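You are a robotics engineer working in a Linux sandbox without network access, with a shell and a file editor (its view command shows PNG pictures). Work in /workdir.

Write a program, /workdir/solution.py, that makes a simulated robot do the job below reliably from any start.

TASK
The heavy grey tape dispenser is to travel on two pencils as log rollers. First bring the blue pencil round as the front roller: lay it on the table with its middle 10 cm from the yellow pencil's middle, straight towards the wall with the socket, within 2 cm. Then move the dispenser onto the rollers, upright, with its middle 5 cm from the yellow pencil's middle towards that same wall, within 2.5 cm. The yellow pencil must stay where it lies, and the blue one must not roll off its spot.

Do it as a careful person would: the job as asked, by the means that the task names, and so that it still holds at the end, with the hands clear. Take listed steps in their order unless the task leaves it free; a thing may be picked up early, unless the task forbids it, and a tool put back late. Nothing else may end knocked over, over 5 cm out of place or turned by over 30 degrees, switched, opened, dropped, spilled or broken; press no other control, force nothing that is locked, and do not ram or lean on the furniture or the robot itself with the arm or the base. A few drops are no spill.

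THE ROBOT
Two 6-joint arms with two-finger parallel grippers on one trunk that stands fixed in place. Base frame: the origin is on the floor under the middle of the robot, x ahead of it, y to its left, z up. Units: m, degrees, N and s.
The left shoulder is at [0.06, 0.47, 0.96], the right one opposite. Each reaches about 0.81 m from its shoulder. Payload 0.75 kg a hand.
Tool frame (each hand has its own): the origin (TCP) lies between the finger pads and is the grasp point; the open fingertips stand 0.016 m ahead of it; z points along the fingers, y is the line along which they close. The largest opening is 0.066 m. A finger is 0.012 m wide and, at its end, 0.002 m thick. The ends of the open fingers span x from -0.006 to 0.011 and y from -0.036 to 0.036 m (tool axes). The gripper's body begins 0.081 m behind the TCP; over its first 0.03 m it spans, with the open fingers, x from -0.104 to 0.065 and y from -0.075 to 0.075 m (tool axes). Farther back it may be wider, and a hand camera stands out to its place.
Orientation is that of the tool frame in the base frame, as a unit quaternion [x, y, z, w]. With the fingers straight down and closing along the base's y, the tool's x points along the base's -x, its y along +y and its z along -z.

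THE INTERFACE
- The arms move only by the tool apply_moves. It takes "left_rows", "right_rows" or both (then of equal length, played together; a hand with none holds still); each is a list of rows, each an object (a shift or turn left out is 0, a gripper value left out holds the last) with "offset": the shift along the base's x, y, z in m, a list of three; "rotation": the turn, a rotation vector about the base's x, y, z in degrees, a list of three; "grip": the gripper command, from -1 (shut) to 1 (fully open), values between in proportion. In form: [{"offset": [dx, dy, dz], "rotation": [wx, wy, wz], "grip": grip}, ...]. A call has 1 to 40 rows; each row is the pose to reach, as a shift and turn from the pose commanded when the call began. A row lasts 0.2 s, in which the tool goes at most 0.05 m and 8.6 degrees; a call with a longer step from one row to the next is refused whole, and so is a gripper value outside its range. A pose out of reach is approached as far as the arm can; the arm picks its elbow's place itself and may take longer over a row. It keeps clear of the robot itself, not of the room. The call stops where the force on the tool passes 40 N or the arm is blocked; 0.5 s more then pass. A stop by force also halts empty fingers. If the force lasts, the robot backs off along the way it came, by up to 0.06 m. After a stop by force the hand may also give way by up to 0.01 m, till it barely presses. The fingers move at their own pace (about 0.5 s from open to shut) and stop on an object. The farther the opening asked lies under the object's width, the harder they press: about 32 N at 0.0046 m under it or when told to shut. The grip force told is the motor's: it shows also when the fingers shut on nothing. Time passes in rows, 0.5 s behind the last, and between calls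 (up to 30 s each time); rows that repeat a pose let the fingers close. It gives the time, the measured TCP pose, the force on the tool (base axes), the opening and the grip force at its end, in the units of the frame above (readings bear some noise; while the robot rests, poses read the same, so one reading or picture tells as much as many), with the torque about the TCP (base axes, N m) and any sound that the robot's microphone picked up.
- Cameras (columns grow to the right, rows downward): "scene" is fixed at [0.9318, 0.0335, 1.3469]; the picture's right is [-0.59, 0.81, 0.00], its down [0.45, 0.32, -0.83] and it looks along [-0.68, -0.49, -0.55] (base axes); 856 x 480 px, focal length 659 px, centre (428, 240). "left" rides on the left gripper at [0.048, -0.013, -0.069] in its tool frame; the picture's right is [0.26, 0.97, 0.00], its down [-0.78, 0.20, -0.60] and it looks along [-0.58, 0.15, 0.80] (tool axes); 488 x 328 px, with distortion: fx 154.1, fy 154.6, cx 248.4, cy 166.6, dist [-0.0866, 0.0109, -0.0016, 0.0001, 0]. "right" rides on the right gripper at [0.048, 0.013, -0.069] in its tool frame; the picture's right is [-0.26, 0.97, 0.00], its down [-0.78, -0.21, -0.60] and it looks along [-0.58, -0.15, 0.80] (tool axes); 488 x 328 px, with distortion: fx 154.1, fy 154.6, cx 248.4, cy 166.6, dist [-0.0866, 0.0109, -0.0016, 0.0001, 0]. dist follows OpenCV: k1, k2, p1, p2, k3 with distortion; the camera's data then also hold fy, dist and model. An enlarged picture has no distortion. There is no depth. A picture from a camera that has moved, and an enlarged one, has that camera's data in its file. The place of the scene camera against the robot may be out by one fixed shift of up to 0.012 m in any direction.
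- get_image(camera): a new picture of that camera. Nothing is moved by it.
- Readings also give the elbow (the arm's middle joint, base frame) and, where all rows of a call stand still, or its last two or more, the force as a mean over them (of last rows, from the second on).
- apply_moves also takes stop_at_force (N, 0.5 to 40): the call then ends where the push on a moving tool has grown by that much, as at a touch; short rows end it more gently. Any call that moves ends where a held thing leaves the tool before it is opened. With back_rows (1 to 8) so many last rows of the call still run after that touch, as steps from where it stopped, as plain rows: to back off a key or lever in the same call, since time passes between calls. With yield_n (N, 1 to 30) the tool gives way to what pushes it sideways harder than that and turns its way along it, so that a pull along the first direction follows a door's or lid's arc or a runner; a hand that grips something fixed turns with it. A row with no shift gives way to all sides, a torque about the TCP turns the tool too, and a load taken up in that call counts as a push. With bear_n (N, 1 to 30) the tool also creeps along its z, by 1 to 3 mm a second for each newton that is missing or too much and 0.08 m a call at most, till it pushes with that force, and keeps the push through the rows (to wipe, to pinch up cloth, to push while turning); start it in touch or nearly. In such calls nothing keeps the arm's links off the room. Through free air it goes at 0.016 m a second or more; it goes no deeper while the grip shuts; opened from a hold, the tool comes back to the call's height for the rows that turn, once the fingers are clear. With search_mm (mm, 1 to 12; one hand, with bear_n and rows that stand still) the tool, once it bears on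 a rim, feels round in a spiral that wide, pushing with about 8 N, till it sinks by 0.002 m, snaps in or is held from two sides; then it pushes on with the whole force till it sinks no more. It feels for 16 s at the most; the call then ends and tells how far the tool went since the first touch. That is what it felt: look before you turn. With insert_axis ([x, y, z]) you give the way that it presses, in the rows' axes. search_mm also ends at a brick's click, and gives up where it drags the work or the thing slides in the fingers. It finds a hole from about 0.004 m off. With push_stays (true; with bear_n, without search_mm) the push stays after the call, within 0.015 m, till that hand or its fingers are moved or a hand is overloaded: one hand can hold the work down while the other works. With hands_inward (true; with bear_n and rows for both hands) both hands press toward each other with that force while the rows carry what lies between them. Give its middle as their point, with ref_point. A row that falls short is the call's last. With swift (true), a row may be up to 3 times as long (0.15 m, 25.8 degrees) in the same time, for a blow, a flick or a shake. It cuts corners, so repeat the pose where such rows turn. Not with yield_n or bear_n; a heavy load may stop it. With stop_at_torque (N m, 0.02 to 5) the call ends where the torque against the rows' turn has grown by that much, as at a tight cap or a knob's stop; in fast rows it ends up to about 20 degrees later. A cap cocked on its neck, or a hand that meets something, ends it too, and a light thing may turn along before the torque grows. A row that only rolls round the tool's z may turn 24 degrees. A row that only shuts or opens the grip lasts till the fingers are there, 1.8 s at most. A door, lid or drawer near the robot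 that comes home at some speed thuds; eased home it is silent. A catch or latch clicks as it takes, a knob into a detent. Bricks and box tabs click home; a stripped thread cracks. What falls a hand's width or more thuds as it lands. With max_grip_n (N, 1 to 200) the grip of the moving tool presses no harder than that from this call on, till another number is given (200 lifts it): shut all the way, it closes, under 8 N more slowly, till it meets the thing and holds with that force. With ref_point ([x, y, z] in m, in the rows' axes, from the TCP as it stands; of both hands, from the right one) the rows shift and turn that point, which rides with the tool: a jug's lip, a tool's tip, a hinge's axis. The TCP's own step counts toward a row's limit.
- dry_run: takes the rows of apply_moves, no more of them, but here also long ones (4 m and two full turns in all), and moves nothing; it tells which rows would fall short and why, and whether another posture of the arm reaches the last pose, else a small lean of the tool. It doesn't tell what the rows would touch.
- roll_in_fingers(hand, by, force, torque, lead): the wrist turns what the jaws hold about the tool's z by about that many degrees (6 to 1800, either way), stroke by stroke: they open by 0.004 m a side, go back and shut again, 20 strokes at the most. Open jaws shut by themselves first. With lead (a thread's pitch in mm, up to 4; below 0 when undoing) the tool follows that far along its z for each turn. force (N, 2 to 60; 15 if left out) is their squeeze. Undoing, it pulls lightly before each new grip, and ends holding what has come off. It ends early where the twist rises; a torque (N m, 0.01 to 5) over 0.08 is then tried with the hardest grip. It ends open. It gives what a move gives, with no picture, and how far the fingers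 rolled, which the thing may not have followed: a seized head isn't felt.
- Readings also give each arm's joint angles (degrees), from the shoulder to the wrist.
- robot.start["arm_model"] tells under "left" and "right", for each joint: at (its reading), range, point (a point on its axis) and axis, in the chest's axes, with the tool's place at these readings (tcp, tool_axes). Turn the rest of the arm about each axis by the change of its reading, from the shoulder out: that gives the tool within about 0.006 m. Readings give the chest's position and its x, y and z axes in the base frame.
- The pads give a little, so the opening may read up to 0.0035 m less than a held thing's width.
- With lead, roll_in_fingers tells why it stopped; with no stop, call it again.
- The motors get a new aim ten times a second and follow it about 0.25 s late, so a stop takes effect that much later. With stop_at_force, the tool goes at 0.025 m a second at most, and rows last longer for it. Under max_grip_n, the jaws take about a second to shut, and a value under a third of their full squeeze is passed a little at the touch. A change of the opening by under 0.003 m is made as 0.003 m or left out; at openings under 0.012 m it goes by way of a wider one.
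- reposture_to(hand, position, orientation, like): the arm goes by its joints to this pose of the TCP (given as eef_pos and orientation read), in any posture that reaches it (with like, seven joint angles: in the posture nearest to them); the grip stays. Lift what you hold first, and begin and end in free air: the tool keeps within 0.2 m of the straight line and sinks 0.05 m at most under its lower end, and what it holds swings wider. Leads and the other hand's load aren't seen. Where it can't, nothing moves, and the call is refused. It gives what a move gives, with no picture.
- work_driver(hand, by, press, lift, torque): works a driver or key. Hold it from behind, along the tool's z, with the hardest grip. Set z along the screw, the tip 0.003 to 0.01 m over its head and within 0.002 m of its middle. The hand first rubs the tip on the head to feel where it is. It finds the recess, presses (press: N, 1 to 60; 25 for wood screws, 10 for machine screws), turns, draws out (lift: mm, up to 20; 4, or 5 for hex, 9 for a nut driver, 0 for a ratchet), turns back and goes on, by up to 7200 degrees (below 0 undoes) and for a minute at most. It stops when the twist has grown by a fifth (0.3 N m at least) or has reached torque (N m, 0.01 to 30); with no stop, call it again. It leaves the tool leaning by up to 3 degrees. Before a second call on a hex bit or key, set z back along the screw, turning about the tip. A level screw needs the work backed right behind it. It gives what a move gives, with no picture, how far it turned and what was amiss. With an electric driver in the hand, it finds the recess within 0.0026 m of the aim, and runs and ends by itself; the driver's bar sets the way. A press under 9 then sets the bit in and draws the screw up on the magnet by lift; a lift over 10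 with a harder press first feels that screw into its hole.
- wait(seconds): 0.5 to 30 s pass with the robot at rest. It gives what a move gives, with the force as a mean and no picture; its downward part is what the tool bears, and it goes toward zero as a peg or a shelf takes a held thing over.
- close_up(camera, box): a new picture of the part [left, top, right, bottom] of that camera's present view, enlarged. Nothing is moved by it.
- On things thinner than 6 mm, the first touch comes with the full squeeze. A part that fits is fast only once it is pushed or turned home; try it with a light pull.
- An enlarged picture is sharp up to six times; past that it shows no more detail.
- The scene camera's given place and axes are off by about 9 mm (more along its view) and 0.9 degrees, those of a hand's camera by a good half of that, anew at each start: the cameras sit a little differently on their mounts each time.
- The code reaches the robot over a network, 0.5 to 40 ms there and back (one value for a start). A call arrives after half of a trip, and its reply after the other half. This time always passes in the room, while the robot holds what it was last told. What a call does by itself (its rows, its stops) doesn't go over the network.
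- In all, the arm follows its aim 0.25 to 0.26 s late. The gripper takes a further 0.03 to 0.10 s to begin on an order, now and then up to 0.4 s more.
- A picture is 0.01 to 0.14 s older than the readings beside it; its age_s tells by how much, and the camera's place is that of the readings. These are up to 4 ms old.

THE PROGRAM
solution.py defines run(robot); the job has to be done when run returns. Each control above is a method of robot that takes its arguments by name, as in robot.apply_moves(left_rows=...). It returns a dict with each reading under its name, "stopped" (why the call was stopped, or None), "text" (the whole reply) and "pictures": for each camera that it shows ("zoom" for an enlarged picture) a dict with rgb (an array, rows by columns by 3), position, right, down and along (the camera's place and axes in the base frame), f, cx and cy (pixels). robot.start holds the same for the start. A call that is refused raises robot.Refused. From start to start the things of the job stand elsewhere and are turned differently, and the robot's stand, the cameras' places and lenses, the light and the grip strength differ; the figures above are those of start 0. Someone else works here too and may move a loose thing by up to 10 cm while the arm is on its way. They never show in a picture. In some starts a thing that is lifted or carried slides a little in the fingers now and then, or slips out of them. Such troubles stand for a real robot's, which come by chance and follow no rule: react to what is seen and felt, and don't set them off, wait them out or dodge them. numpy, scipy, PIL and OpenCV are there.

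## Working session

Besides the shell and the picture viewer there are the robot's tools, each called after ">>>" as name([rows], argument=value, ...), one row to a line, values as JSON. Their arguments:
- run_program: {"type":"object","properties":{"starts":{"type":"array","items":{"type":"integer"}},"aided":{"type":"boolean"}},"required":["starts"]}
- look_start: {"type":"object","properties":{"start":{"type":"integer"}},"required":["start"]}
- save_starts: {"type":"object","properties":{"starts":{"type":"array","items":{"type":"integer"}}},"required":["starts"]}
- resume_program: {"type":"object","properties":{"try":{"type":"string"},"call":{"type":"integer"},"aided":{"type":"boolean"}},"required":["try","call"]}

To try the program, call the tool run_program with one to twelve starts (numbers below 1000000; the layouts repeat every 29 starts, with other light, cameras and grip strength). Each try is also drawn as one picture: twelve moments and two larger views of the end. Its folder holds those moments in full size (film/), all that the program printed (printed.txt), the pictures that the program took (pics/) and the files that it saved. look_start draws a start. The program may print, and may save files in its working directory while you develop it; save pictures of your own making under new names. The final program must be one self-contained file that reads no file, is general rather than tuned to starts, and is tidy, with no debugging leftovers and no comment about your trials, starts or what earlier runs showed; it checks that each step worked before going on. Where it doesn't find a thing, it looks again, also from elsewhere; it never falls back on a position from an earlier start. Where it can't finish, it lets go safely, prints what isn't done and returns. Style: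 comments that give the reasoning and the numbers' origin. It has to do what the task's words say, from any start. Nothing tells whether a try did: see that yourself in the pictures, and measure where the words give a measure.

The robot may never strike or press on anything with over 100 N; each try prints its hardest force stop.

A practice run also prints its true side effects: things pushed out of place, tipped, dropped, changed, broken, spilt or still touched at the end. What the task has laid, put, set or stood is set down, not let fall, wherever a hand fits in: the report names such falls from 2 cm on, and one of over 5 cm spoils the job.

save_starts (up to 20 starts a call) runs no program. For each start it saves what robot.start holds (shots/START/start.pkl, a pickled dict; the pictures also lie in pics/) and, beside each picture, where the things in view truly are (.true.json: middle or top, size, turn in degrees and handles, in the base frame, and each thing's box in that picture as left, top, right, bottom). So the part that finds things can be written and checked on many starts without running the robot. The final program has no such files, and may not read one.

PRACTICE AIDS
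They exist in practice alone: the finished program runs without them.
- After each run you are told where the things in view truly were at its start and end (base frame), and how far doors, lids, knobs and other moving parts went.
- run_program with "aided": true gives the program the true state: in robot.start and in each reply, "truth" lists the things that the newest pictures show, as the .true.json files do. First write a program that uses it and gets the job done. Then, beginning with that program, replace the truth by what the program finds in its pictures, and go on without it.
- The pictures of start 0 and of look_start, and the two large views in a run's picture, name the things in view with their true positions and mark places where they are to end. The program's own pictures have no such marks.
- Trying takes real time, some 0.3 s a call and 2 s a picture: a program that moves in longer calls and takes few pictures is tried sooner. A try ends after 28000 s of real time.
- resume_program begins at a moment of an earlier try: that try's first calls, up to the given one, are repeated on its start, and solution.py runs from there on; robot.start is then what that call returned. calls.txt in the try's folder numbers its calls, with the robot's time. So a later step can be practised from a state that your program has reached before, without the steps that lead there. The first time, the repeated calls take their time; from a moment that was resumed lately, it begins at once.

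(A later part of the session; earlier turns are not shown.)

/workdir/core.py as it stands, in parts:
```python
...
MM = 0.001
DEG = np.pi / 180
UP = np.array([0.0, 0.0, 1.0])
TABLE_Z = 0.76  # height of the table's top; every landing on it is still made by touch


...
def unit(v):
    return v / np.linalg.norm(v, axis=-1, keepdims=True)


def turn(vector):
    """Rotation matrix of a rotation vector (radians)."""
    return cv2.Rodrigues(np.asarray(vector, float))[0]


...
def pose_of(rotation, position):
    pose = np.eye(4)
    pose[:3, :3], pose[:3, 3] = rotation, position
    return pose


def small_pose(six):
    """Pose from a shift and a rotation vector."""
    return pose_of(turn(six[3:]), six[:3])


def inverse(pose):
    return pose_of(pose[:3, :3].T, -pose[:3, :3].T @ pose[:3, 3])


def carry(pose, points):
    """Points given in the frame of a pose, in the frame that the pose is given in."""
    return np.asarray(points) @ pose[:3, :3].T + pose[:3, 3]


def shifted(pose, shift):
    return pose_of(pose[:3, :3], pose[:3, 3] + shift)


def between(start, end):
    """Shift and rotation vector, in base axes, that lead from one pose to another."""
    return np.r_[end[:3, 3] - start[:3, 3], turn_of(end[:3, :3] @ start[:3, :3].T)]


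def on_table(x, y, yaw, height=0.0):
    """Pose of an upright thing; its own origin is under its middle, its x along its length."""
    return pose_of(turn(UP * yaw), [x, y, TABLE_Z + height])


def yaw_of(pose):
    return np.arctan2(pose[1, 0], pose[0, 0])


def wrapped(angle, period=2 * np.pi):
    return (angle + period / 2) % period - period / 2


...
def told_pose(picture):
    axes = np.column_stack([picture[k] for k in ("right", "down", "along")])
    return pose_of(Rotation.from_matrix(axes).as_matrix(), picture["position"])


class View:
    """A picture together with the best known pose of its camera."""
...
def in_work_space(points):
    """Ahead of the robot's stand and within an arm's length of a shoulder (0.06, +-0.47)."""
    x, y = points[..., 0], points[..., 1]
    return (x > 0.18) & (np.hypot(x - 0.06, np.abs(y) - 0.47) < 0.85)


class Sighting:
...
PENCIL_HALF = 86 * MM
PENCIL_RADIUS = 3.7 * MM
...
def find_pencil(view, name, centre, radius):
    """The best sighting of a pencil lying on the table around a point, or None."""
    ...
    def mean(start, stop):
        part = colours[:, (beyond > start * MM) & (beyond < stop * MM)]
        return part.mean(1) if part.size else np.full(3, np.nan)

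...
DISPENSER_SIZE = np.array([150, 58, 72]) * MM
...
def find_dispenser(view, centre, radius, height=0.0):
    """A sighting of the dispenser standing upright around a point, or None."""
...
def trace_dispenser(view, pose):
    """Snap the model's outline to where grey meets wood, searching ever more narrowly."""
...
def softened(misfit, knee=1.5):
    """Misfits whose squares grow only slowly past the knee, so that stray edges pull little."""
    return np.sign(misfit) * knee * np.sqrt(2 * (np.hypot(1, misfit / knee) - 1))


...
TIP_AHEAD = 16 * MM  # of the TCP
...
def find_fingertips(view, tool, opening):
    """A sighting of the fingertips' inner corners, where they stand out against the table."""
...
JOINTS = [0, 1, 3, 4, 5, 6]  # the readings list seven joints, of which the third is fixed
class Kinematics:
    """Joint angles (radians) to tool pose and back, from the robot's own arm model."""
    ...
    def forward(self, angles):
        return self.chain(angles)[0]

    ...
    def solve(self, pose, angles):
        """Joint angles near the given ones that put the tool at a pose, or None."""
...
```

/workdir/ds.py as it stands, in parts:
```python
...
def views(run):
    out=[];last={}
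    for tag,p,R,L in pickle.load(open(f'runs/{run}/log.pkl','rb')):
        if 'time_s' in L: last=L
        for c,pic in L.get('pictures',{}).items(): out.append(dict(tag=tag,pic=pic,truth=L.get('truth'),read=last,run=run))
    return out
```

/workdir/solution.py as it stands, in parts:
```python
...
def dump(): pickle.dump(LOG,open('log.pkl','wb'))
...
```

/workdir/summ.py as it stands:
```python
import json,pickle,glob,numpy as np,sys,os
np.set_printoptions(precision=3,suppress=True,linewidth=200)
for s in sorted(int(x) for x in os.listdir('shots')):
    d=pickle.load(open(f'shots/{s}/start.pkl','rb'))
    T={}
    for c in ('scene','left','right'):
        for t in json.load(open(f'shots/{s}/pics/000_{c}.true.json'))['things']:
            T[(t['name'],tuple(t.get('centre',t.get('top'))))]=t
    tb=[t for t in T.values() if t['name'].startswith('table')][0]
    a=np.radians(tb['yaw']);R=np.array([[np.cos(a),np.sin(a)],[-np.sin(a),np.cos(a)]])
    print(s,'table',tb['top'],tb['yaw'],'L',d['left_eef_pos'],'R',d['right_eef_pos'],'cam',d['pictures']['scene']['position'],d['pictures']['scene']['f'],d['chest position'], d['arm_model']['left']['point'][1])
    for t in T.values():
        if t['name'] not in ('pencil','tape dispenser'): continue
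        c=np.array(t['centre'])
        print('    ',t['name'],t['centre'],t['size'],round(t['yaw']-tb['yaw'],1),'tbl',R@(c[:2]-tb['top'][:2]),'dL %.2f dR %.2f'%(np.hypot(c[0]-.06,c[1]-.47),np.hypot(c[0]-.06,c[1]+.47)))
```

```bash
cd /workdir && cat t_reach.py t_shots.py t_ds.py ds.py && python3 summ.py | head -40
```

```text
from core import *;import pickle,json,exlib
DOWN=np.diag([-1.,1,-1])
def ok(k,T):
    q=k.solve(T,k.at)
    return q is not None and q[2]>30*DEG and (q>k.limits[:,0]+2.5*DEG).all() and (q<k.limits[:,1]-2.5*DEG).all()
def need(k,pts,yaw,h,hov):
    for l in range(0,50,5):
        for sg in(1,-1):
            R=turn(UP*yaw)@turn([0,-sg*l*DEG,0])@DOWN
            if all(ok(k,pose_of(R,[*p[:2],.76+z])) for p in pts for z in(h,hov)):return sg*l
    return '--'
o=[]
for s in range(29):
    d=pickle.load(open(f'shots/{s}/start.pkl','rb'));K={k:Kinematics(d,k) for k in('left','right')}
    class r: start={'truth':json.load(open(f'shots/{s}/pics/000_scene.true.json'))['things']}
    T=exlib.things(r);yaw=T['disp']['yaw']*DEG;v=turn(UP*yaw)[:,0];u=np.cross(UP,v);c={k:np.array(t['centre']) for k,t in T.items()}
    rel=c['yellow']+.14*u
    o.append(f"{s}: pen {need(K['right'],[c['blue'],c['yellow']+.1*v],yaw+np.pi/2,.016,.05)} dispL {need(K['left'],[c['disp'],c['yellow']+.05*v],yaw,.03,.08)} R {need(K['right'],[c['disp'],c['yellow']+.05*v],yaw,.03,.08)} relay {need(K['right'],[rel,c['yellow']+.05*v],yaw,.03,.08)}")
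print(' | '.join(o))
from core import *;import pickle,os,json,time,sys
import exlib
for s in sorted(int(x) for x in os.listdir('shots')):
    if len(sys.argv)>1 and s<int(sys.argv[1]): continue
    d=pickle.load(open(f'shots/{s}/start.pkl','rb'))
    T={}
    for c in ('scene','left','right'):
        for t in json.load(open(f'shots/{s}/pics/000_{c}.true.json'))['things']: T[(t['name'],str(t.get('centre')))]=t
    class r: start={'truth':list(T.values())}
    T=exlib.things(r)
    o=f'{s:3d}';t0=time.time()
    for c in ('scene','right','left'):
        p=d['pictures'][c];v=View(p,told_pose(p));o+=' |'
        cen,rad=(np.array([.5,0,0]),1.1) if c=='scene' else (v.pose[:3,3],.5)
        for n in ('blue','yellow','disp'):
            g=find_dispenser(v,cen,rad) if n=='disp' else find_pencil(v,n,cen,rad)
            if g is None: o+='      -     ';continue
            e=np.linalg.norm(g.pose[:2,3]-T[n]['centre'][:2])*1e3;a=wrapped(yaw_of(g.pose)-T[n]['yaw']*DEG)/DEG
            o+=' %3.0f %4.0f%s%2s'%(e,a,' ' if g.whole else 'p',int(g.score*100) if n=='disp' else '')
    print(o,'%.1f'%(time.time()-t0))
from core import *;import json,time,sys,exlib,pickle
from ds import views
from mont import mont
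def true_things(v,s):
    class r: start={'truth':json.load(open(f'shots/{s}/pics/000_scene.true.json'))['things']}
    T=exlib.things(r)
    for t in v['truth'] or []:
        if t['name']=='tape dispenser':T['disp']=t
    return T
if __name__=='__main__':
  out=[];bad=[]
  for s in (0,3,9,14,24,58):
    o=f'{s}:'
    for v in views(f'004_start{s}'):
        n=v['tag'].split(':')[1]
        if n not in('blue','yellow','disp'):continue
        T=true_things(v,s);w=View(v['pic'],told_pose(v['pic']));cen=np.array(T[n]['centre'])
        g=find_dispenser(w,cen,.15) if n=='disp' else find_pencil(w,n,cen,.25)
        o+=' '+v['tag'][:v['tag'].index(':')+2]+('-' if g is None else '+' if g.whole else 'p')
        if g is None or not g.whole:
            im=v['pic']['rgb'].copy();cv2.putText(im,f"{s} {v['tag']} {g is not None}",(5,25),0,.9,(255,0,0),2);bad.append(im)
        if g: out.append((s,v['tag'],n,g,T[n],told_pose(v['pic']),v['read']))
    print(o)
  pickle.dump(out,open('sight.pkl','wb'));mont(bad,'pics/a.png',7,260)
import pickle,numpy as np,glob
def views(run):
    out=[];last={}
    for tag,p,R,L in pickle.load(open(f'runs/{run}/log.pkl','rb')):
        if 'time_s' in L: last=L
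        for c,pic in L.get('pictures',{}).items(): out.append(dict(tag=tag,pic=pic,truth=L.get('truth'),read=last,run=run))
    return out
0 table [0.392, -0.704, 0.76] -135.0 L [0.2877, -0.0304, 0.9175] R [0.3035, -0.4369, 0.9757] cam [0.932 0.034 1.347] 659.4 [-0.0001, -0.0001, 0.9599] [0.06, 0.47, 0.0]
     pencil [0.42, -0.776, 0.764] [0.172, 0.008, 0.008] 0.0 tbl [0.031 0.071] dL 1.30 dR 0.47
     tape dispenser [0.689, -0.421, 0.796] [0.15, 0.058, 0.072] 90.0 tbl [-0.41  0.01] dL 1.09 dR 0.63
     pencil [0.507, -0.575, 0.764] [0.172, 0.008, 0.008] 0.0 tbl [-0.173 -0.01 ] dL 1.14 dR 0.46
1 table [0.325, -0.17, 0.76] -90.0 L [0.3304, 0.1273, 1.0054] R [0.3766, -0.1804, 1.0159] cam [0.678 0.343 1.345] 659.4 [-0.0001, -0.0001, 0.9599] [0.06, 0.47, 0.0]
     pencil [0.401, -0.181, 0.764] [0.172, 0.008, 0.008] 0.0 tbl [0.011 0.076] dL 0.73 dR 0.45
     tape dispenser [0.343, 0.127, 0.796] [0.15, 0.058, 0.072] 90.0 tbl [-0.297  0.018] dL 0.44 dR 0.66
     pencil [0.321, -0.034, 0.764] [0.172, 0.008, 0.008] 0.0 tbl [-0.136 -0.004] dL 0.57 dR 0.51
2 table [0.325, -0.17, 0.76] -90.0 L [0.3889, 0.1537, 0.9413] R [0.388, -0.2111, 0.9566] cam [ 0.705 -0.084  1.466] 659.4 [-0.0002, 0.0001, 0.9601] [0.06, 0.47, 0.0]
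     pencil [0.399, -0.14, 0.764] [0.172, 0.008, 0.008] 0.0 tbl [-0.03   0.074] dL 0.70 dR 0.47
     tape dispenser [0.381, 0.13, 0.796] [0.15, 0.058, 0.072] 90.0 tbl [-0.3    0.056] dL 0.47 dR 0.68
     pencil [0.322, -0.006, 0.764] [0.172, 0.008, 0.008] 0.0 tbl [-0.164 -0.003] dL 0.54 dR 0.53
3 table [0.325, -0.07, 0.76] -90.0 L [0.3616, 0.2093, 0.9454] R [0.2828, -0.0617, 0.9198] cam [-0.133  0.473  1.324] 659.4 [-0.0, 0.0001, 0.96] [0.06, 0.47, 0.0]
     pencil [0.396, -0.111, 0.764] [0.172, 0.008, 0.008] 0.0 tbl [0.041 0.071] dL 0.67 dR 0.49
     tape dispenser [0.341, 0.205, 0.796] [0.15, 0.058, 0.072] 90.0 tbl [-0.275  0.016] dL 0.39 dR 0.73
     pencil [0.301, 0.068, 0.764] [0.172, 0.008, 0.008] 0.0 tbl [-0.138 -0.024] dL 0.47 dR 0.59
4 table [0.375, -0.17, 0.76] -90.0 L [0.386, 0.1603, 0.9622] R [0.3284, -0.1328, 1.0449] cam [0.766 0.302 1.397] 659.4 [-0.0, 0.0, 0.96] [0.06, 0.47, 0.0]
     pencil [0.457, -0.106, 0.764] [0.172, 0.008, 0.008] 0.0 tbl [-0.064  0.082] dL 0.70 dR 0.54
     tape dispenser [0.42, 0.194, 0.796] [0.15, 0.058, 0.072] 90.0 tbl [-0.364  0.045] dL 0.45 dR 0.76
     pencil [0.366, -0.03, 0.764] [0.172, 0.008, 0.008] 0.0 tbl [-0.14  -0.009] dL 0.59 dR 0.54
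5 table [0.375, -0.22, 0.76] -90.0 L [0.3237, 0.144, 1.0339] R [0.3746, -0.1852, 1.0067] cam [0.914 0.185 1.275] 659.4 [-0.0, -0.0001, 0.9601] [0.06, 0.47, 0.0]
     pencil [0.478, -0.151, 0.764] [0.172, 0.008, 0.008] 0.0 tbl [-0.069  0.103] dL 0.75 dR 0.53
     tape dispenser [0.349, 0.167, 0.796] [0.15, 0.058, 0.072] 90.0 tbl [-0.387 -0.026] dL 0.42 dR 0.70
     pencil [0.38, -0.051, 0.764] [0.172, 0.008, 0.008] 0.0 tbl [-0.169  0.005] dL 0.61 dR 0.53
6 table [0.325, -0.17, 0.76] -90.0 L [0.3908, 0.1478, 0.9429] R [0.3681, -0.198, 0.9481] cam [0.71  0.476 1.279] 659.4 [0.0001, -0.0, 0.9599] [0.06, 0.47, 0.0]
     pencil [0.401, -0.209, 0.764] [0.172, 0.008, 0.008] 0.0 tbl [0.039 0.076] dL 0.76 dR 0.43
     tape dispenser [0.366, 0.213, 0.796] [0.15, 0.058, 0.072] 90.0 tbl [-0.383  0.041] dL 0.40 dR 0.75
     pencil [0.326, -0.005, 0.764] [0.172, 0.008, 0.008] 0.0 tbl [-0.165  0.001] dL 0.54 dR 0.54
7 table [0.325, -0.12, 0.76] -90.0 L [0.3257, 0.139, 1.0357] R [0.4242, -0.7548, 0.9144] cam [ 0.896 -0.437  1.633] 616.6 [0.0001, 0.0, 0.9601] [0.06, 0.47, 0.0]
     pencil [0.423, -0.169, 0.764] [0.172, 0.008, 0.008] 0.0 tbl [0.049 0.098] dL 0.73 dR 0.47
     tape dispenser [0.385, 0.242, 0.796] [0.15, 0.058, 0.072] 90.0 tbl [-0.362  0.06 ] dL 0.40 dR 0.78
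     pencil [0.33, 0.03, 0.764] [0.172, 0.008, 0.008] 0.0 tbl [-0.15   0.005] dL 0.52 dR 0.57
8 table [0.325, -0.17, 0.76] -90.0 L [0.3909, 0.1475, 0.9711] R [0.3789, -0.1771, 0.9762] cam [0.69  0.141 1.456] 639.8 [-0.0001, -0.0002, 0.9599] [0.06, 0.47, 0.0]
     pencil [0.393, -0.201, 0.764] [0.172, 0.008, 0.008] 0.0 tbl [0.031 0.068] dL 0.75 dR 0.43
     tape dispenser [0.387, 0.115, 0.796] [0.15, 0.058, 0.072] 90.0 tbl [-0.285  0.062] dL 0.48 dR 0.67
     pencil [0.295, -0.014, 0.764] [0.172, 0.008, 0.008] 0.0 tbl [-0.156 -0.03 ] dL 0.54 dR 0.51
9 table [0.325, -0.22, 0.76] -90.0 L [0.3409, 0.0949, 1.0309] R [0.3655, -0.2031, 1.0058] cam [0.75  0.047 1.414] 659.4 [-0.0, -0.0001, 0.9601] [0.06, 0.47, 0.0]
     pencil [0.415, -0.186, 0.764] [0.172, 0.008, 0.008] 0.0 tbl [-0.034  0.09 ] dL 0.75 dR 0.45
     tape dispenser [0.287, 0.078, 0.796] [0.15, 0.058, 0.072] 90.0 tbl [-0.298 -0.038] dL 0.45 dR 0.59
     pencil [0.319, -0.05, 0.764] [0.172, 0.008, 0.008] 0.0 tbl [-0.17  -0.006] dL 0.58 dR 0.49
```

View /workdir/start0/pics/000_scene.png

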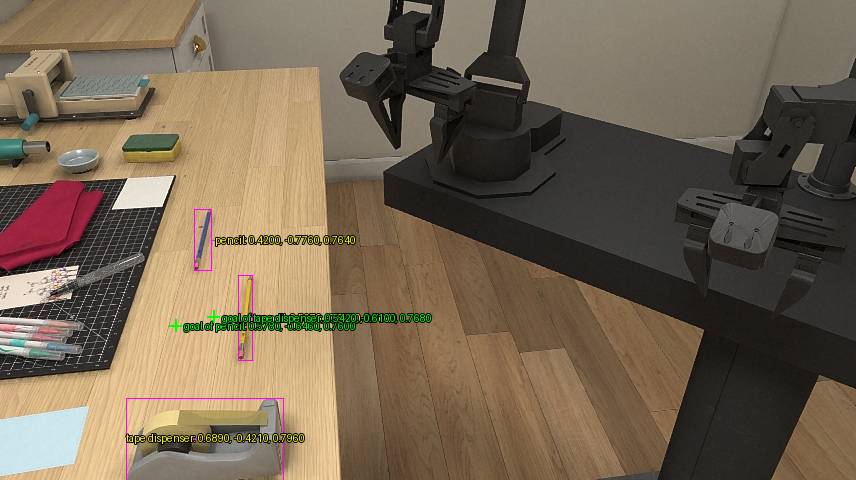

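```bash
cd /workdir && python3 - <<'E'
import pickle,numpy as np
d=pickle.load(open('shots/5/start.pkl','rb'))
print(d['arm_model']['left']['range'],d['arm_model']['left']['point'])
print({k:v for k,v in d['pictures']['left'].items() if k!='rgb'})
from ds import views
for v in views('004_start3')[:14]: print(v['tag'],v['pic']['rgb'].shape,round(v['pic']['f']),np.round(v['pic']['position'],3))
E
```

```text
[[-175.0, 175.0], [-104.0, 70.0], [0.0, 0.0], [2.0, 178.0], [-175.0, 175.0], [-105.0, 126.0], [-175.0, 175.0]] [[0.06, 0.47, -0.0481], [0.06, 0.47, 0.0], [0.06, 0.47, 0.0], [0.1364, 0.3755, 0.2807], [0.2621, 0.2201, 0.2759], [0.325, 0.1423, 0.2736], [0.3243, 0.1432, 0.1688]]
{'position': array([0.2763, 0.131 , 1.1037]), 'right': array([-0.2541,  0.9672,  0.0088]), 'down': array([0.7797, 0.1995, 0.5935]), 'along': array([ 0.5722,  0.1578, -0.8048]), 'f': 154.1, 'cx': 248.4, 'cy': 166.6, 'fy': 154.6, 'dist': array([-0.0866,  0.0109, -0.0016,  0.0001,  0.    ]), 'model': 'radial', 'age_s': 0.098}
scene:yellow (480, 856, 3) 2532 [-0.133  0.473  1.324]
scene:blue (480, 856, 3) 3134 [-0.133  0.473  1.324]
scene:disp (480, 856, 3) 1702 [-0.133  0.473  1.324]
scene:all (480, 856, 3) 980 [-0.133  0.473  1.324]
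scene:full (480, 856, 3) 659 [-0.133  0.473  1.324]
survey:full (328, 488, 3) 154 [ 0.303 -0.009  1.03 ]
survey:yellow (327, 488, 3) 387 [ 0.303 -0.009  1.03 ]
survey:blue (327, 488, 3) 540 [ 0.303 -0.009  1.03 ]
survey:disp (327, 488, 3) 299 [ 0.303 -0.009  1.03 ]
survey:tips (327, 488, 3) 451 [ 0.303 -0.009  1.03 ]
b20:full (328, 488, 3) 154 [ 0.386 -0.113  1.016]
b20:blue (327, 488, 3) 305 [ 0.386 -0.113  1.016]
b20:yellow (327, 488, 3) 400 [ 0.386 -0.113  1.016]
b10:tips (327, 488, 3) 451 [ 0.383 -0.155  0.917]
```

```bash
cd /workdir && python3 - <<'E'
s=open('src/a_geom.py').read()
if 'def nudged' not in s:
    s=s.replace('''def on_table(''','''def nudged(pose, six):
    """A pose moved by a shift and a rotation vector in base axes."""
    return pose_of(turn(six[3:]) @ pose[:3, :3], pose[:3, 3] + six[:3])


def backed(tool, distance):
    """A tool pose drawn back along the fingers."""
    return shifted(tool, -distance * tool[:3, 2])


def distance_on_table(a, b):
    return np.linalg.norm(a[:2, 3] - b[:2, 3])


def on_table(''',1)
    s=s.replace('''TABLE_Z = 0.76  # height of the table's top; every landing on it is still made by touch
''','''FINGERS_DOWN = np.diag([-1.0, 1.0, -1.0])  # tool axes; the hand's camera is on the -x side
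TABLE_Z = 0.76  # height of the table's top; every landing on it is still made by touch
SIDES = ("left", "right")
THINGS = ("yellow", "blue", "dispenser")


class Setback(Exception):
    """A step didn't work out; the job looks at the table again and goes on from what it sees."""
''',1)
    open('src/a_geom.py','w').write(s)
E
cat > src/g_belief.py <<'E'
# ---------------------------------------------------------------------------- belief

class Belief:
    """A Kalman filter over the things' places and the errors of the cameras and arms.

    The hands are out by degrees and the scene camera by centimetres, while the open fingers
    clear the dispenser by 4 mm a side. Seeing the same things from several places sorts that out.
    """

    # Spreads from the robot's data. The joints' offsets are fixed; the flex drifts with posture.
    SCENE = np.repeat([12 * MM, 0.8 * DEG], 3)
    MOUNT = np.repeat([4 * MM, 0.5 * DEG], 3)
    OFFSETS = np.array([0.6, 0.6, 0.8, 2, 2, 2]) * DEG
    FLEX = np.repeat([2.5 * MM, 0.6 * DEG], 3)
    ANYWHERE = np.array([0.3, 0.3, 1.0])

    def __init__(self):
        spreads = {"scene": self.SCENE, **{name: self.ANYWHERE for name in THINGS}}
        for side in SIDES:
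            spreads.update({(side, "mount"): self.MOUNT, (side, "offsets"): self.OFFSETS,
                            (side, "flex"): self.FLEX})
        ends = np.cumsum([len(spread) for spread in spreads.values()])
        self.part = {key: slice(end - len(spreads[key]), end) for key, end in zip(spreads, ends)}
        self.mean = np.zeros(ends[-1])
        self.cov = np.diag(np.concatenate(list(spreads.values())) ** 2)
        self.heights = dict.fromkeys(THINGS, 0.0)
        self.known = set()

    def __getitem__(self, key):
        return self.mean[self.part[key]]

    def place(self, name):
        return on_table(*self[name], self.heights[name])

    def loosen(self, key, spread, kept=1.0):
        """Keep a share of what is known of one part, and add fresh doubt."""
        part = self.part[key]
        self.mean[part] *= kept
        self.cov[part] *= kept
        self.cov[:, part] *= kept
        self.cov[part, part] += np.diag(np.square(spread))

    def put(self, name, pose, spread):
        self.loosen(name, spread, kept=0)
        self[name][:] = *pose[:2, 3], yaw_of(pose)

    def arm_moved(self, side, way):
        kept = np.exp(-way / 0.4)  # half the arm's length makes a quite different posture
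        self.loosen((side, "flex"), self.FLEX * np.sqrt(1 - kept ** 2), kept)

    def update(self, misfit):
        """Take in a measurement, given as misfits under this belief, unless it contradicts it."""
        prior, root = self.mean, np.linalg.cholesky(self.cov)

        def costs(step):
            self.mean = prior + root @ step
            return np.r_[step, softened(misfit())]

        fit = least_squares(costs, np.zeros(len(prior)), ftol=1e-3, xtol=1e-3)
        # Chance gives each misfit a share of up to 1; a further 16 is four sigmas.
        agrees = 2 * fit.cost < 16 + 0.5 * (len(fit.fun) - len(prior))
        self.last = (2 * fit.cost, fit.x @ fit.x, len(fit.fun) - len(prior))  #DEV
        self.mean = prior + root @ fit.x if agrees else prior
        if agrees:
            self.cov = root @ np.linalg.inv(fit.jac.T @ fit.jac) @ root.T
        return agrees

    def take(self, name, sighting, camera_pose):
        """Take in a sighting. A thing that is seen whole, but elsewhere, has been moved."""
        def misfit():
            return sighting.misfit(inverse(camera_pose()) @ self.place(name))

        if name in self.known and self.update(misfit):
            return True
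        if not sighting.whole:
            return False
        before = self.mean.copy(), self.cov.copy()
        note("reset", name, getattr(self, "last", None))  #DEV
        self.put(name, sighting.pose, self.ANYWHERE)
        if self.update(misfit):
            self.known.add(name)
            return True
        self.mean, self.cov = before
        return False


E
cat > src/h_arm.py <<'E'
# ---------------------------------------------------------------------------- arms

FULL_OPENING = 66 * MM


class Arm:
    """Moves one hand to where it truly should be, against the friction of its soft joints."""

    # How far each joint trails its command while it turns. The commands lead by that much.
    FRICTION = np.array([0.16, 0.9, 0.32, 0.4, 0.16, 0.12]) * DEG

    def __init__(self, robot, side, belief):
        self.robot, self.side, self.belief = robot, side, belief
        self.kinematics = Kinematics(robot.start, side)
        self.shoulder = self.kinematics.points[1]
        self.wrist = carry(inverse(self.kinematics.tool), self.kinematics.points[4])
        self.lead = np.zeros(6)
        self.strain = np.zeros(6)  # how much farther the command lies where the hand presses
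        self.read(robot.start)

    def read(self, reply):
        side = self.side
        self.told = pose_of(Rotation.from_quat(reply[f"{side}_orientation"]).as_matrix(),
                            reply[f"{side}_eef_pos"])
        rounded = np.array(reply[f"{side}_joint angles"])[JOINTS] * DEG
        exact = self.kinematics.solve(self.told, rounded)
        self.angles = rounded if exact is None else exact
        self.opening = reply[f"{side}_gripper_width"]

    def tool(self, angles=None):
        """The true pose of the tool, as far as it is known."""
        angles = (self.angles if angles is None else angles) + self.belief[self.side, "offsets"]
        return nudged(self.kinematics.forward(angles), self.belief[self.side, "flex"])

    def angles_for(self, tool, near):
        offsets = self.belief[self.side, "offsets"]
        angles = self.kinematics.solve(nudged(tool, -self.belief[self.side, "flex"]), near + offsets)
        return None if angles is None else angles - offsets

    def reaches(self, tool):
        """With room for the lead, and the elbow about 20 degrees short of straight."""
        angles = self.angles_for(tool, self.angles)
        low, high = self.kinematics.limits.T
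        return (angles is not None and angles[2] > 30 * DEG
                and np.minimum(angles - low, high - angles).min() > 2.5 * DEG)

    def go(self, target, pace=25 * MM, opening=None, pressing=False):
        """Move to a pose by at most pace a row; gives what is left of the way (base axes)."""
        start = self.tool()
        gap = between(start, target)
        # The limits of a row are 50 mm and 8.6 degrees; a change of lead takes up the rest.
        count = int(max(np.linalg.norm(gap[:3]) / pace, np.linalg.norm(gap[3:]) / (5 * DEG))) + 1
        angles, lead, commands = self.angles, self.lead, []
        for share in np.arange(1, count + 1) / count:
            # The wrist goes straight, so all poses between two that are in reach are in reach.
            rotation = turn(share * gap[3:]) @ start[:3, :3]
            wrist = (1 - share) * carry(start, self.wrist) + share * carry(target, self.wrist)
            then = self.angles_for(pose_of(rotation, wrist - rotation @ self.wrist), angles)
            if then is None:
                raise Setback(f"a pose is out of the {self.side} arm's reach")
            # The lead builds up over a short way, so that a tiny correction doesn't flip it.
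            lead = np.clip(lead + 3 * (then - angles), -self.FRICTION, self.FRICTION)
            angles = then
            commands.append(angles + lead)
        self.send(commands + commands[-1:], lead, opening)
        if pressing:
            self.strain = angles - self.angles
        left = target[:3, 3] - self.tool()[:3, 3]
        note("go", self.side, target[:3, 3], "left", left / MM)  #DEV
        return left

    def grip(self, opening):
        """Move the fingers, and stand still till they are there (up to 1 s with their delay)."""
        strain = self.strain
        self.send([self.angles + self.lead + strain] * 4, self.lead, opening)
        self.strain = strain

    def relax(self):
        """Bring the command back to where the hand is, so that it stops pressing."""
        self.send([self.angles], np.zeros(6), None)

    def send(self, commands, lead, opening):
        before = self.tool()
        poses = [self.kinematics.forward(q) for q in [self.angles + self.lead + self.strain, *commands]]
        self.lead, self.strain = lead, np.zeros(6)
        stopped = None
        while len(poses) > 1 and not stopped:
            rows = [{"offset": step[:3].tolist(), "rotation": (step[3:] / DEG).tolist()}
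                    for step in (between(poses[0], pose) for pose in poses[1:41])]
            if opening is not None:
                rows[0]["grip"] = float(np.clip(2 * opening / FULL_OPENING - 1, -1, 1))
            reply = self.robot.apply_moves(**{f"{self.side}_rows": rows})
            self.read(reply)
            poses, stopped = poses[40:], reply["stopped"]
        way = between(before, self.tool())
        self.belief.arm_moved(self.side, np.linalg.norm(way * np.repeat([1, 0.2], 3)))
        if stopped:
            self.lead = np.zeros(6)
            raise Setback(f"the {self.side} arm stopped: {stopped}")

    def touch_down(self, landing, clear, press):
        """Feel down to a pose, from clear above it, till the hand falls short by press."""
        self.go(shifted(landing, UP * clear), pace=10 * MM)
        # The arm is a spring of about 1.6 N a mm, so a step adds 5 N at most.
        for height in np.arange(clear - 3 * MM, -25 * MM, -3 * MM):
            if -self.go(shifted(landing, UP * height), pressing=True)[2] > press:
                return self.tool()[2, 3] - landing[2, 3]
        raise Setback("nothing was felt where the table should be")


E
cat > src/i_eyes.py <<'E'
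# ---------------------------------------------------------------------------- looking

SIZES = {"dispenser": DISPENSER_SIZE,
         **dict.fromkeys(("yellow", "blue"), 2 * np.array([PENCIL_HALF, PENCIL_RADIUS, PENCIL_RADIUS]))}


class Eyes:
    """Takes pictures and feeds what they show to the belief. It moves nothing."""

    def __init__(self, robot, belief, arms):
        self.robot, self.belief, self.arms = robot, belief, arms
        self.mounts = {side: inverse(arm.told) @ told_pose(robot.start["pictures"][side])
                       for side, arm in arms.items()}
        self.first = {camera: View(picture, self.camera_pose(camera, picture)())
                      for camera, picture in robot.start["pictures"].items()}
        self.fingertips_seen = dict.fromkeys(SIDES, 0)

    def mount(self, side):
        return self.mounts[side] @ small_pose(self.belief[side, "mount"])

    def camera_pose(self, camera, picture):
        """A function that gives the camera's true pose for this picture, under the belief."""
        told = told_pose(picture)
        if camera == "scene":
            return lambda: nudged(told, self.belief["scene"])
        # The arm creeps a little after a move; the picture's own data tell where it had got to.
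        arm = self.arms[camera]
        angles = arm.kinematics.solve(told @ inverse(self.mounts[camera]), arm.angles)
        return lambda: arm.tool(angles) @ self.mount(camera)

    def close_up(self, camera, points):
        """An enlarged picture of the box around some points; None if they are out of view."""
        view = self.first[camera]
        if camera != "scene":
            view.pose = self.arms[camera].tool() @ self.mount(camera)
        size = np.array(view.logs.shape[1::-1])
        middle, pixels = view.pixels(points.mean(0)), view.pixels(points)
        if (middle < 0).any() or (middle > size).any():
            return None
        box = np.r_[np.maximum(pixels.min(0), 0), np.minimum(pixels.max(0) + 1, size)]
        try:
            return self.robot.close_up(camera=camera, box=box.astype(int).tolist())["pictures"]["zoom"]
        except self.robot.Refused:
            return None

    def spot(self, name, camera, pose, margin):
        """Look for a thing within a margin around a pose; tells whether it was seen."""
        for _ in range(2):
            half = SIZES[name] / 2 + margin
            picture = self.close_up(camera, carry(pose, [
                (x * half[0], y * half[1], z) for x in (-1, 1) for y in (-1, 1) for z in (0, SIZES[name][2])]))
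            if picture is None:
                return False
            camera_pose = self.camera_pose(camera, picture)
            view = View(picture, camera_pose())
            if name == "dispenser":
                sighting = (find_dispenser(view, pose[:3, 3], margin + 0.05, self.belief.heights[name])
                            or trace_dispenser(view, pose))
            else:
                sighting = find_pencil(view, name, pose[:3, 3], margin + 0.12)
            taken = sighting is not None and self.belief.take(name, sighting, camera_pose)
            note_sight(self, name, camera, view, pose, margin, sighting, taken)  #DEV
            if taken or sighting is None:
                return taken
            pose, margin = sighting.pose, 0.04  # a part of it shows somewhere new: look there
        return False

    def see(self, name, camera):
        """Look at a thing where it was, then as far round as somebody may have moved it."""
        place = self.belief.place(name)
        return self.spot(name, camera, place, 0.03) or self.spot(name, camera, place, 0.12)

    def see_fingertips(self, side):
        """Learn how the camera sits on the hand. Two pictures with wood behind the tips will do."""
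        if self.fingertips_seen[side] >= 2:
            return
        picture = self.robot.get_image(camera=side)["pictures"][side]
        sighting = find_fingertips(View(picture, self.mount(side)), np.eye(4), self.arms[side].opening)
        if sighting and self.belief.update(lambda: sighting.misfit(inverse(self.mount(side)))):
            self.fingertips_seen[side] += 1
        note("tips", side, sighting is not None, self.fingertips_seen[side], self.belief[side, "mount"] / np.repeat([MM, DEG], 3), self.belief.last)  #DEV


E
cat > src/j_job.py <<'E'
# ---------------------------------------------------------------------------- the job

ROLLER_AHEAD, DISPENSER_AHEAD = 0.10, 0.05  # of the yellow pencil, from the task
ROLLER_HEIGHT = 2 * PENCIL_RADIUS
CARRY_HEIGHT = 30 * MM  # clears the rollers with a sagging load, and is no height to fall from
CLEAR = 85 * MM  # drawn back so far from a hold, the fingertips are above the roll of tape


def hold_on(name, lean, flip):
    """The tool's pose in the frame of a thing held by its middle. It leans about the jaws' line."""
    rotation = turn(UP * flip) @ turn([0, -lean, 0]) @ FINGERS_DOWN
    if name == "dispenser":
        # The flanks are 39 mm high there. A leaning hand holds higher, to keep its camera off
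        # the cutter.
        return pose_of(rotation, UP * (24 * MM + 17 * MM * abs(np.sin(lean))))
    # The fingertips' ends, 11 mm wide about tool x = 2.5 mm, stand on the table by a corner.
    return pose_of(rotation, UP * 5.5 * MM * abs(np.sin(lean)) - rotation @ [2.5 * MM, 0, TIP_AHEAD])


def gap_to(dispenser, points):
    """The least distance from the dispenser's footprint to some points."""
    outside = np.abs(carry(inverse(dispenser), points))[..., :2] - DISPENSER_SIZE[:2] / 2
    return np.linalg.norm(np.maximum(outside, 0), axis=-1).min()


def pencil_line(pose):
    return carry(pose, np.outer(np.linspace(-1, 1, 44), [PENCIL_HALF, 0, 0]))


class Job:
    def __init__(self, robot):
        self.robot, self.belief = robot, Belief()
        self.arms = {side: Arm(robot, side, self.belief) for side in SIDES}
        self.eyes = Eyes(robot, self.belief, self.arms)
        self.parked = set()
        self.arm = None  # the one that is over the table
        self.held = None  # the name of what it holds, and the hold
        self.wall_yaw = None

    # ------------------------------------------------------------------------ finding things

    def use(self, arm):
        """Give the table to one arm, or to none: the others wait high before their shoulders."""
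        for other in self.arms.values():
            if other is not arm and other not in self.parked:
                self.arm = other
                other.go(pose_of(FINGERS_DOWN, other.shoulder + [0.24, 0, 0.09]))
                self.parked.add(other)
        self.parked.discard(arm)
        self.arm = arm

    def vantage(self, arm, place, distance=0.2):
        """A pose that looks down on a place, lengthwise, leaning outward if it must; or None."""
        outward = unit((place[:3, 3] - arm.shoulder) * [1, 1, 0])
        upright = turn(UP * (yaw_of(place) + np.pi * (place[:3, 0] @ outward < 0))) @ FINGERS_DOWN
        for lean in np.arange(0, 41, 4) * DEG:
            pose = backed(pose_of(turn(np.cross(outward, UP) * lean) @ upright, place[:3, 3]), distance)
            if arm.reaches(pose):
                return pose
        return None

    def arms_by_nearness(self, place):
        return sorted(self.arms.values(), key=lambda arm: np.linalg.norm(place[:3, 3] - arm.shoulder))

    def search(self, name, around):
        """Look for a thing ever farther from a place: by the scene camera, then from the hands."""
        steps = [(x, y, 0) for x in (0, -0.15, 0.15) for y in (0, -0.15, 0.15, -0.3, 0.3)]
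        spots = [shifted(around, step) for step in sorted(steps, key=np.linalg.norm)]
        spots = [spot for spot in spots if in_work_space(spot[:3, 3])]
        if any(self.eyes.spot(name, "scene", spot, 0.12) for spot in spots):
            return
        for spot in spots:
            for arm in self.arms_by_nearness(spot):
                pose = self.vantage(arm, spot, 0.27)
                if pose is not None:
                    self.use(arm)
                    arm.go(pose)
                    if self.eyes.spot(name, arm.side, spot, 0.12) or self.eyes.spot(name, "scene", spot, 0.12):
                        return
        raise Setback(f"the {name} is nowhere to be seen")

    def find_all(self):
        """The first pictures give hints; each thing is then seen whole in a picture of its own."""
        hands = np.mean([arm.tool()[:2, 3] for arm in self.arms.values()], axis=0)
        self.use(None)
        picture = self.robot.get_image(camera="scene")["pictures"]["scene"]
        views = [View(picture, self.eyes.camera_pose("scene", picture)()), self.eyes.first["scene"]]
        hints = {}
        for name in THINGS:
            for view in views:
                middle, radius = np.array([0.5, 0, TABLE_Z]), 1.1  # all that the arms reach
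                hint = (find_dispenser(view, middle, radius) if name == "dispenser"
                        else find_pencil(view, name, middle, radius))
                if hint:
                    hints[name] = on_table(*hint.pose[:2, 3], yaw_of(hint.pose))
                    if self.eyes.spot(name, "scene", hints[name], 0.04):
                        break
        for name in sorted(THINGS, key=lambda name: name not in hints):
            if name not in self.belief.known:
                others = [self.belief.place(other) for other in THINGS if other in self.belief.known]
                self.search(name, others[0] if others else hints.get(name, on_table(*hands, 0)))

    def inspect(self, name, arm):
        """Measure a thing from above, and whatever else shows from there."""
        pose = self.vantage(arm, self.belief.place(name))
        if pose is not None:
            self.use(arm)
            arm.go(pose, opening=FULL_OPENING)
            self.eyes.see_fingertips(arm.side)
            seen = [other for other in THINGS if self.eyes.see(other, arm.side)]
            if name in seen:
                return
        self.search(name, self.belief.place(name))

    # ------------------------------------------------------------------------ planning

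    def goal(self, name):
        """Where a thing belongs, turned the nearer way round."""
        yellow = self.belief.place("yellow")
        if self.wall_yaw is None:
            self.wall_yaw = wrapped(yaw_of(yellow) + np.pi / 2, np.pi)
        wall = turn(UP * self.wall_yaw)[:2, 0]
        ahead, yaw, height = ((DISPENSER_AHEAD, self.wall_yaw, ROLLER_HEIGHT) if name == "dispenser"
                              else (ROLLER_AHEAD, self.wall_yaw + np.pi / 2, 0))
        now = yaw_of(self.belief.place(name))
        return on_table(*(yellow[:2, 3] + ahead * wall), now + wrapped(yaw - now, np.pi), height)

    def plan(self, name, goal, most_lean):
        """The arm and the most upright hold that reach both the thing and its goal, or None."""
        place = self.belief.place(name)
        for lean in np.arange(0, most_lean + DEG, 4 * DEG):
            for arm in self.arms_by_nearness(place):
                # The hand's camera looks outward, and the fingers lean that way.
                outward = sum(pose[:3, 0] @ unit(pose[:3, 3] - arm.shoulder) for pose in (place, goal))
                hold = hold_on(name, lean, np.pi * (outward < 0))
                if all(arm.reaches(pose) for tool in (goal @ hold, place @ hold)
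                       for pose in (shifted(tool, -UP * 8 * MM), shifted(tool, UP * CARRY_HEIGHT), backed(tool, CLEAR))):
                    note("plan", name, arm.side, lean / DEG, goal[:3, 3])  #DEV
                    return arm, hold
        return None

    # ------------------------------------------------------------------------ handling

    def approach(self, name, hold, distances):
        """Come down on a thing in stages, looking at it anew at each."""
        arm, planned = self.arm, self.belief.place(name)
        for distance in distances:
            arm.go(backed(self.belief.place(name) @ hold, distance), pace=15 * MM)
            self.eyes.see_fingertips(arm.side)
            if not (self.eyes.see(name, arm.side) or self.eyes.see(name, "scene")):
                raise Setback(f"the {name} is no longer under the hand")
            if distance_on_table(planned, self.belief.place(name)) > 15 * MM:
                raise Setback(f"the {name} has been moved")

    def pick_pencil(self, name, hold):
        arm = self.arm
        self.approach(name, hold, (0.09, 0.04))
        tool = self.belief.place(name) @ hold
        arm.go(shifted(tool, UP * 20 * MM), pace=10 * MM, opening=30 * MM)
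        early = arm.touch_down(tool, clear=6 * MM, press=3 * MM)
        note("touch", early / MM)  #DEV
        arm.relax()
        self.shut_on(name, hold)

    def pick_dispenser(self, hold):
        arm = self.arm
        self.approach("dispenser", hold, (0.12, CLEAR, 0.055))
        tool = self.belief.place("dispenser") @ hold
        # The fingertips pass the flanks' upper edges about 30 mm before the hold.
        for distance in np.array([45, 38, 31, 24, 16, 8, 0]) * MM:
            left = arm.go(backed(tool, distance), pace=5 * MM)
            if left @ tool[:3, 2] > 6 * MM:
                raise Setback("a finger came down on the dispenser")
        self.shut_on("dispenser", hold)

    def shut_on(self, name, hold):
        self.held = name, hold
        self.arm.grip(0)
        self.check_hold()

    def check_hold(self):
        # The opening reads up to 3.5 mm under a held thing's width.
        name = self.held[0]
        if not -5 * MM < self.arm.opening - SIZES[name][1] < 3 * MM:
            raise Setback(f"the {name} is not in the fingers")

    def deliver(self, goal):
        """Carry what is held to its goal, low and in short legs, and set it down."""
        arm, (name, hold) = self.arm, self.held
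        start = shifted(self.belief.place(name), UP * (CARRY_HEIGHT - self.belief.heights[name]))
        clear = TABLE_Z + CARRY_HEIGHT - goal[2, 3]
        way = between(start, shifted(goal, UP * clear))
        legs = int(max(np.linalg.norm(way[:3]) / 0.04, np.linalg.norm(way[3:]) / (25 * DEG))) + 1
        # The lift comes twice: the second makes up for the sag under the load.
        for share in (0, *np.linspace(0, 1, legs + 1)):
            arm.go(nudged(start, share * way) @ hold, pace=10 * MM)
            self.check_hold()
        early = arm.touch_down(goal @ hold, clear - 8 * MM, press=(8 if name == "dispenser" else 3) * MM)
        note("touch", early / MM)  #DEV
        self.belief.heights[name] = goal[2, 3] - TABLE_Z
        self.let_go()

    def let_go(self):
        arm, (name, hold) = self.arm, self.held
        arm.relax()
        self.belief.put(name, arm.tool() @ inverse(hold), [8 * MM, 8 * MM, 4 * DEG])
        self.held = None
        arm.grip(SIZES[name][1] + 16 * MM)
        if name == "dispenser":
            for roller in ("yellow", "blue"):
                self.belief.loosen(roller, [3 * MM, 3 * MM, 2 * DEG])
        tool = arm.tool()
        for distance in (15 * MM, 40 * MM, CLEAR):
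            arm.go(backed(tool, distance), pace=8 * MM)

    def move(self, name, goal_of):
        """Take a thing to the pose that goal_of gives, which follows what is seen meanwhile."""
        plan = self.plan(name, goal_of(), (20 if name == "dispenser" else 40) * DEG)
        if plan is None:
            return False
        arm, hold = plan
        planned = self.belief.place(name)
        self.inspect(name, arm)
        if self.arm is not arm or distance_on_table(planned, self.belief.place(name)) > 8 * MM:
            return True  # it isn't where the plan took it to be: the next round plans anew
        if name == "dispenser":
            self.pick_dispenser(hold)
        else:
            self.pick_pencil(name, hold)
        self.deliver(goal_of())
        self.inspect(name, arm)
        return True

    def recover(self):
        arm = self.arm
        if arm is None:
            return
        if self.held:
            self.let_go()
        elif arm.tool()[2, 3] < TABLE_Z + 0.11:
            arm.go(backed(arm.tool(), TABLE_Z + 0.12 - arm.tool()[2, 3]), pace=10 * MM)

    def off(self, name):
        return distance_on_table(self.belief.place(name), self.goal(name))

    def step(self):
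        """Do the first thing that is still to be done; tells whether there was none."""
        if len(self.belief.known) < len(THINGS):
            self.find_all()
        if self.off("blue") > (16 if self.belief.heights["dispenser"] else 9) * MM:
            if not self.move("blue", lambda: self.goal("blue")):
                raise Setback("the blue pencil is out of reach")
        elif self.off("dispenser") > 12 * MM:
            goal = self.goal("dispenser")
            near = goal[:3, 1] * np.sign(carry(inverse(goal), self.belief.place("dispenser")[:3, 3])[1])
            if not any(self.move("dispenser", lambda: shifted(self.goal("dispenser"), near * short))
                       for short in np.array([0, 6, 20, 35, 45, 55]) * MM):
                raise Setback("the dispenser is out of reach")
        else:
            return True
        return False


def run(robot):
    robot = watch(robot)  #DEV
    job = Job(robot)
    watch.job = job  #DEV
    done = False
    for _ in range(12):
        try:
            job.recover()
            done = job.step()
        except (Setback, robot.Refused) as trouble:
            print(f"{trouble}; looking again")
            note("SETBACK", trouble)  #DEV
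        if done:
            break
    job.recover()
    job.use(None)
    print("done" if done else "not done")
    finish(job)  #DEV


E
cat > src/z_dev.py <<'E'
import pickle, sys
np.set_printoptions(precision=3, suppress=True, linewidth=220)
SIGHTS = []
def note(*a):
    a = [np.round(x, 3 if np.abs(x).max() < 1.2 else 1) if isinstance(x, (np.ndarray, float, tuple)) else x for x in a]
    print(*a, file=open('dev.txt', 'a'))
class watch:
    truth = []; n = 0; t = 0
    def __init__(s, robot): s.r = robot; s.start = robot.start; s.Refused = robot.Refused
    def __getattr__(s, k):
        def f(**kw):
            L = getattr(s.r, k)(**kw); watch.n += 1
            if L.get('truth'): watch.truth = L['truth']
            if k == 'apply_moves':
                d = 'left' if 'left_rows' in kw else 'right'; watch.t = L['time_s']
                note(f"  #{watch.n} t{L['time_s']}", d, len(kw[d + '_rows']), np.array(L[d + '_eef_pos']) * 1e3, 'F', L[d + '_ft_force'], 'T', L[d + '_torque'], 'w', L[d + '_gripper_width'], L[d + '_finger_force'], L['stopped'] or '', 'OUT OF REACH' if 'reach' in L['text'] else '', [l for l in L['text'].split('\n') if 'sound' in l or 'heard' in l] or '')
            return L
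        return f
def note_sight(eyes, name, camera, view, pose, margin, g, taken):
    b = eyes.belief; p = b.place(name); err = ''
    T = [t for t in watch.truth if t['name'] == ('tape dispenser' if name == 'dispenser' else 'pencil')]
    if T and taken:
        t = min(T, key=lambda t: np.linalg.norm(p[:2, 3] - t['centre'][:2]))
        err = np.r_[(p[:2, 3] - t['centre'][:2]) / MM, wrapped(yaw_of(p) - t['yaw'] * DEG, np.pi) / DEG].round(1).tolist()
    note(f'see #{watch.n}', name, camera, margin, 'NONE' if g is None else ('whole' if g.whole else 'part') + ('' if taken else ' REJECTED'), b[name] * [1e3, 1e3, 1 / DEG] if taken else '', getattr(b, 'last', '') if g else '', 'err', err)
    SIGHTS.append(dict(n=watch.n, name=name, camera=camera, pic=view.picture, cam=view.pose, pose=pose, margin=margin, got=None if g is None else g.whole, taken=taken, truth=T, place=p, height=b.heights[name]))
def finish(job):
    pickle.dump(SIGHTS, open('sights.pkl', 'wb'))
    print('calls', watch.n, 't', watch.t, 'off', [round(job.off(n) / MM, 1) for n in ('blue', 'dispenser')])
E
cat > build.sh <<'E'
#!/bin/bash
# dev build -> core.py and solution.py ; "build.sh final" strips the DEV lines
cd /workdir; cat src/[a-z]_*.py > core.py
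if [ "$1" = final ]; then cat src/[a-y]_*.py | grep -v '#DEV' | python3 -c "
import sys,re;s=sys.stdin.read();s=re.sub(r'\n{4,}','\n\n\n',s);sys.stdout.write(s.rstrip()+'\n')" > solution.py; else cp core.py solution.py; fi
python3 -c "import ast;ast.parse(open('solution.py').read())" && wc -l solution.py
E
./build.sh
```

```text
1159 solution.py
```

>>> run_program(starts=[2], aided=true)

```text
start 2: the program ran to its end; ended at 107 s after 98 calls; force stops 0; side effects: pencil was pushed out of place; picture: runs/006_start2/film.png
truly, at the start (base frame, m): pencil middle [0.399, -0.14, 0.764], turned -90.0 degrees; table front strip top [0.325, -0.17, 0.76], turned -90.0 degrees; tape dispenser middle [0.381, 0.13, 0.796], turned 0.0 degrees; pencil middle [0.322, -0.006, 0.764], turned -90.0 degrees; blue card middle [0.535, 0.185, 0.76], its own corners [[0.476, 0.222, 0.76], [0.481, 0.14, 0.76], [0.594, 0.148, 0.76], [0.589, 0.23, 0.76]], 100% lying open; water brush middle [0.514, -0.119, 0.772], turned 147.0 degrees; pen cap middle [0.536, 0.046, 0.771], turned -105.0 degrees; gift box lid middle [0.535, 0.33, 0.788], turned -94.0 degrees; blank white card middle [0.517, -0.366, 0.765], its own corners [[0.475, -0.422, 0.765], [0.557, -0.423, 0.765], [0.559, -0.31, 0.765], [0.477, -0.309, 0.765]], 100% lying open; gift box middle [0.535, 0.33, 0.776], turned -94.0 degrees; harbour brush pen middle [0.588, 0.03, 0.77], turned -105.0 degrees; lagoon brush pen middle [0.606, 0.037, 0.77], turned 72.0 degrees; flamingo card middle [0.619, -0.098, 0.765], its own corners [[0.557, -0.065, 0.765], [0.568, -0.147, 0.765], [0.68, -0.131, 0.765], [0.669, -0.05, 0.765]], 100% lying open; terry cloth middle [0.644, -0.268, 0.772], its own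 corners [[0.656, -0.173, 0.768], [0.629, -0.319, 0.768], [0.631, -0.402, 0.772], [0.604, -0.191, 0.781]], 52% lying open; glass craft mat middle [0.65, -0.171, 0.762], turned -90.0 degrees; rubber stamp middle [0.655, 0.26, 0.772], turned -96.0 degrees
truly, at the end (base frame, m): pencil middle [0.42, -0.081, 0.764], turned -89.0 degrees; table front strip top [0.325, -0.17, 0.76], turned -90.0 degrees; tape dispenser middle [0.377, -0.011, 0.804], turned -1.0 degrees; pencil middle [0.317, -0.088, 0.764], turned -92.0 degrees; tumbler middle [0.54, 0.47, 0.806], turned -90.0 degrees; sponge middle [0.53, -0.525, 0.776]; blank white card middle [0.517, -0.366, 0.765], its own corners [[0.475, -0.422, 0.765], [0.557, -0.423, 0.765], [0.559, -0.31, 0.765], [0.477, -0.309, 0.765]], 100% lying open; gift box lid middle [0.535, 0.33, 0.788], turned -94.0 degrees; gift box middle [0.535, 0.33, 0.776], turned -94.0 degrees; measuring jug middle [0.67, 0.58, 0.832], turned 10.0 degrees
done
calls 98 t 107.4 off [np.float64(2.3), np.float64(6.0)]
```

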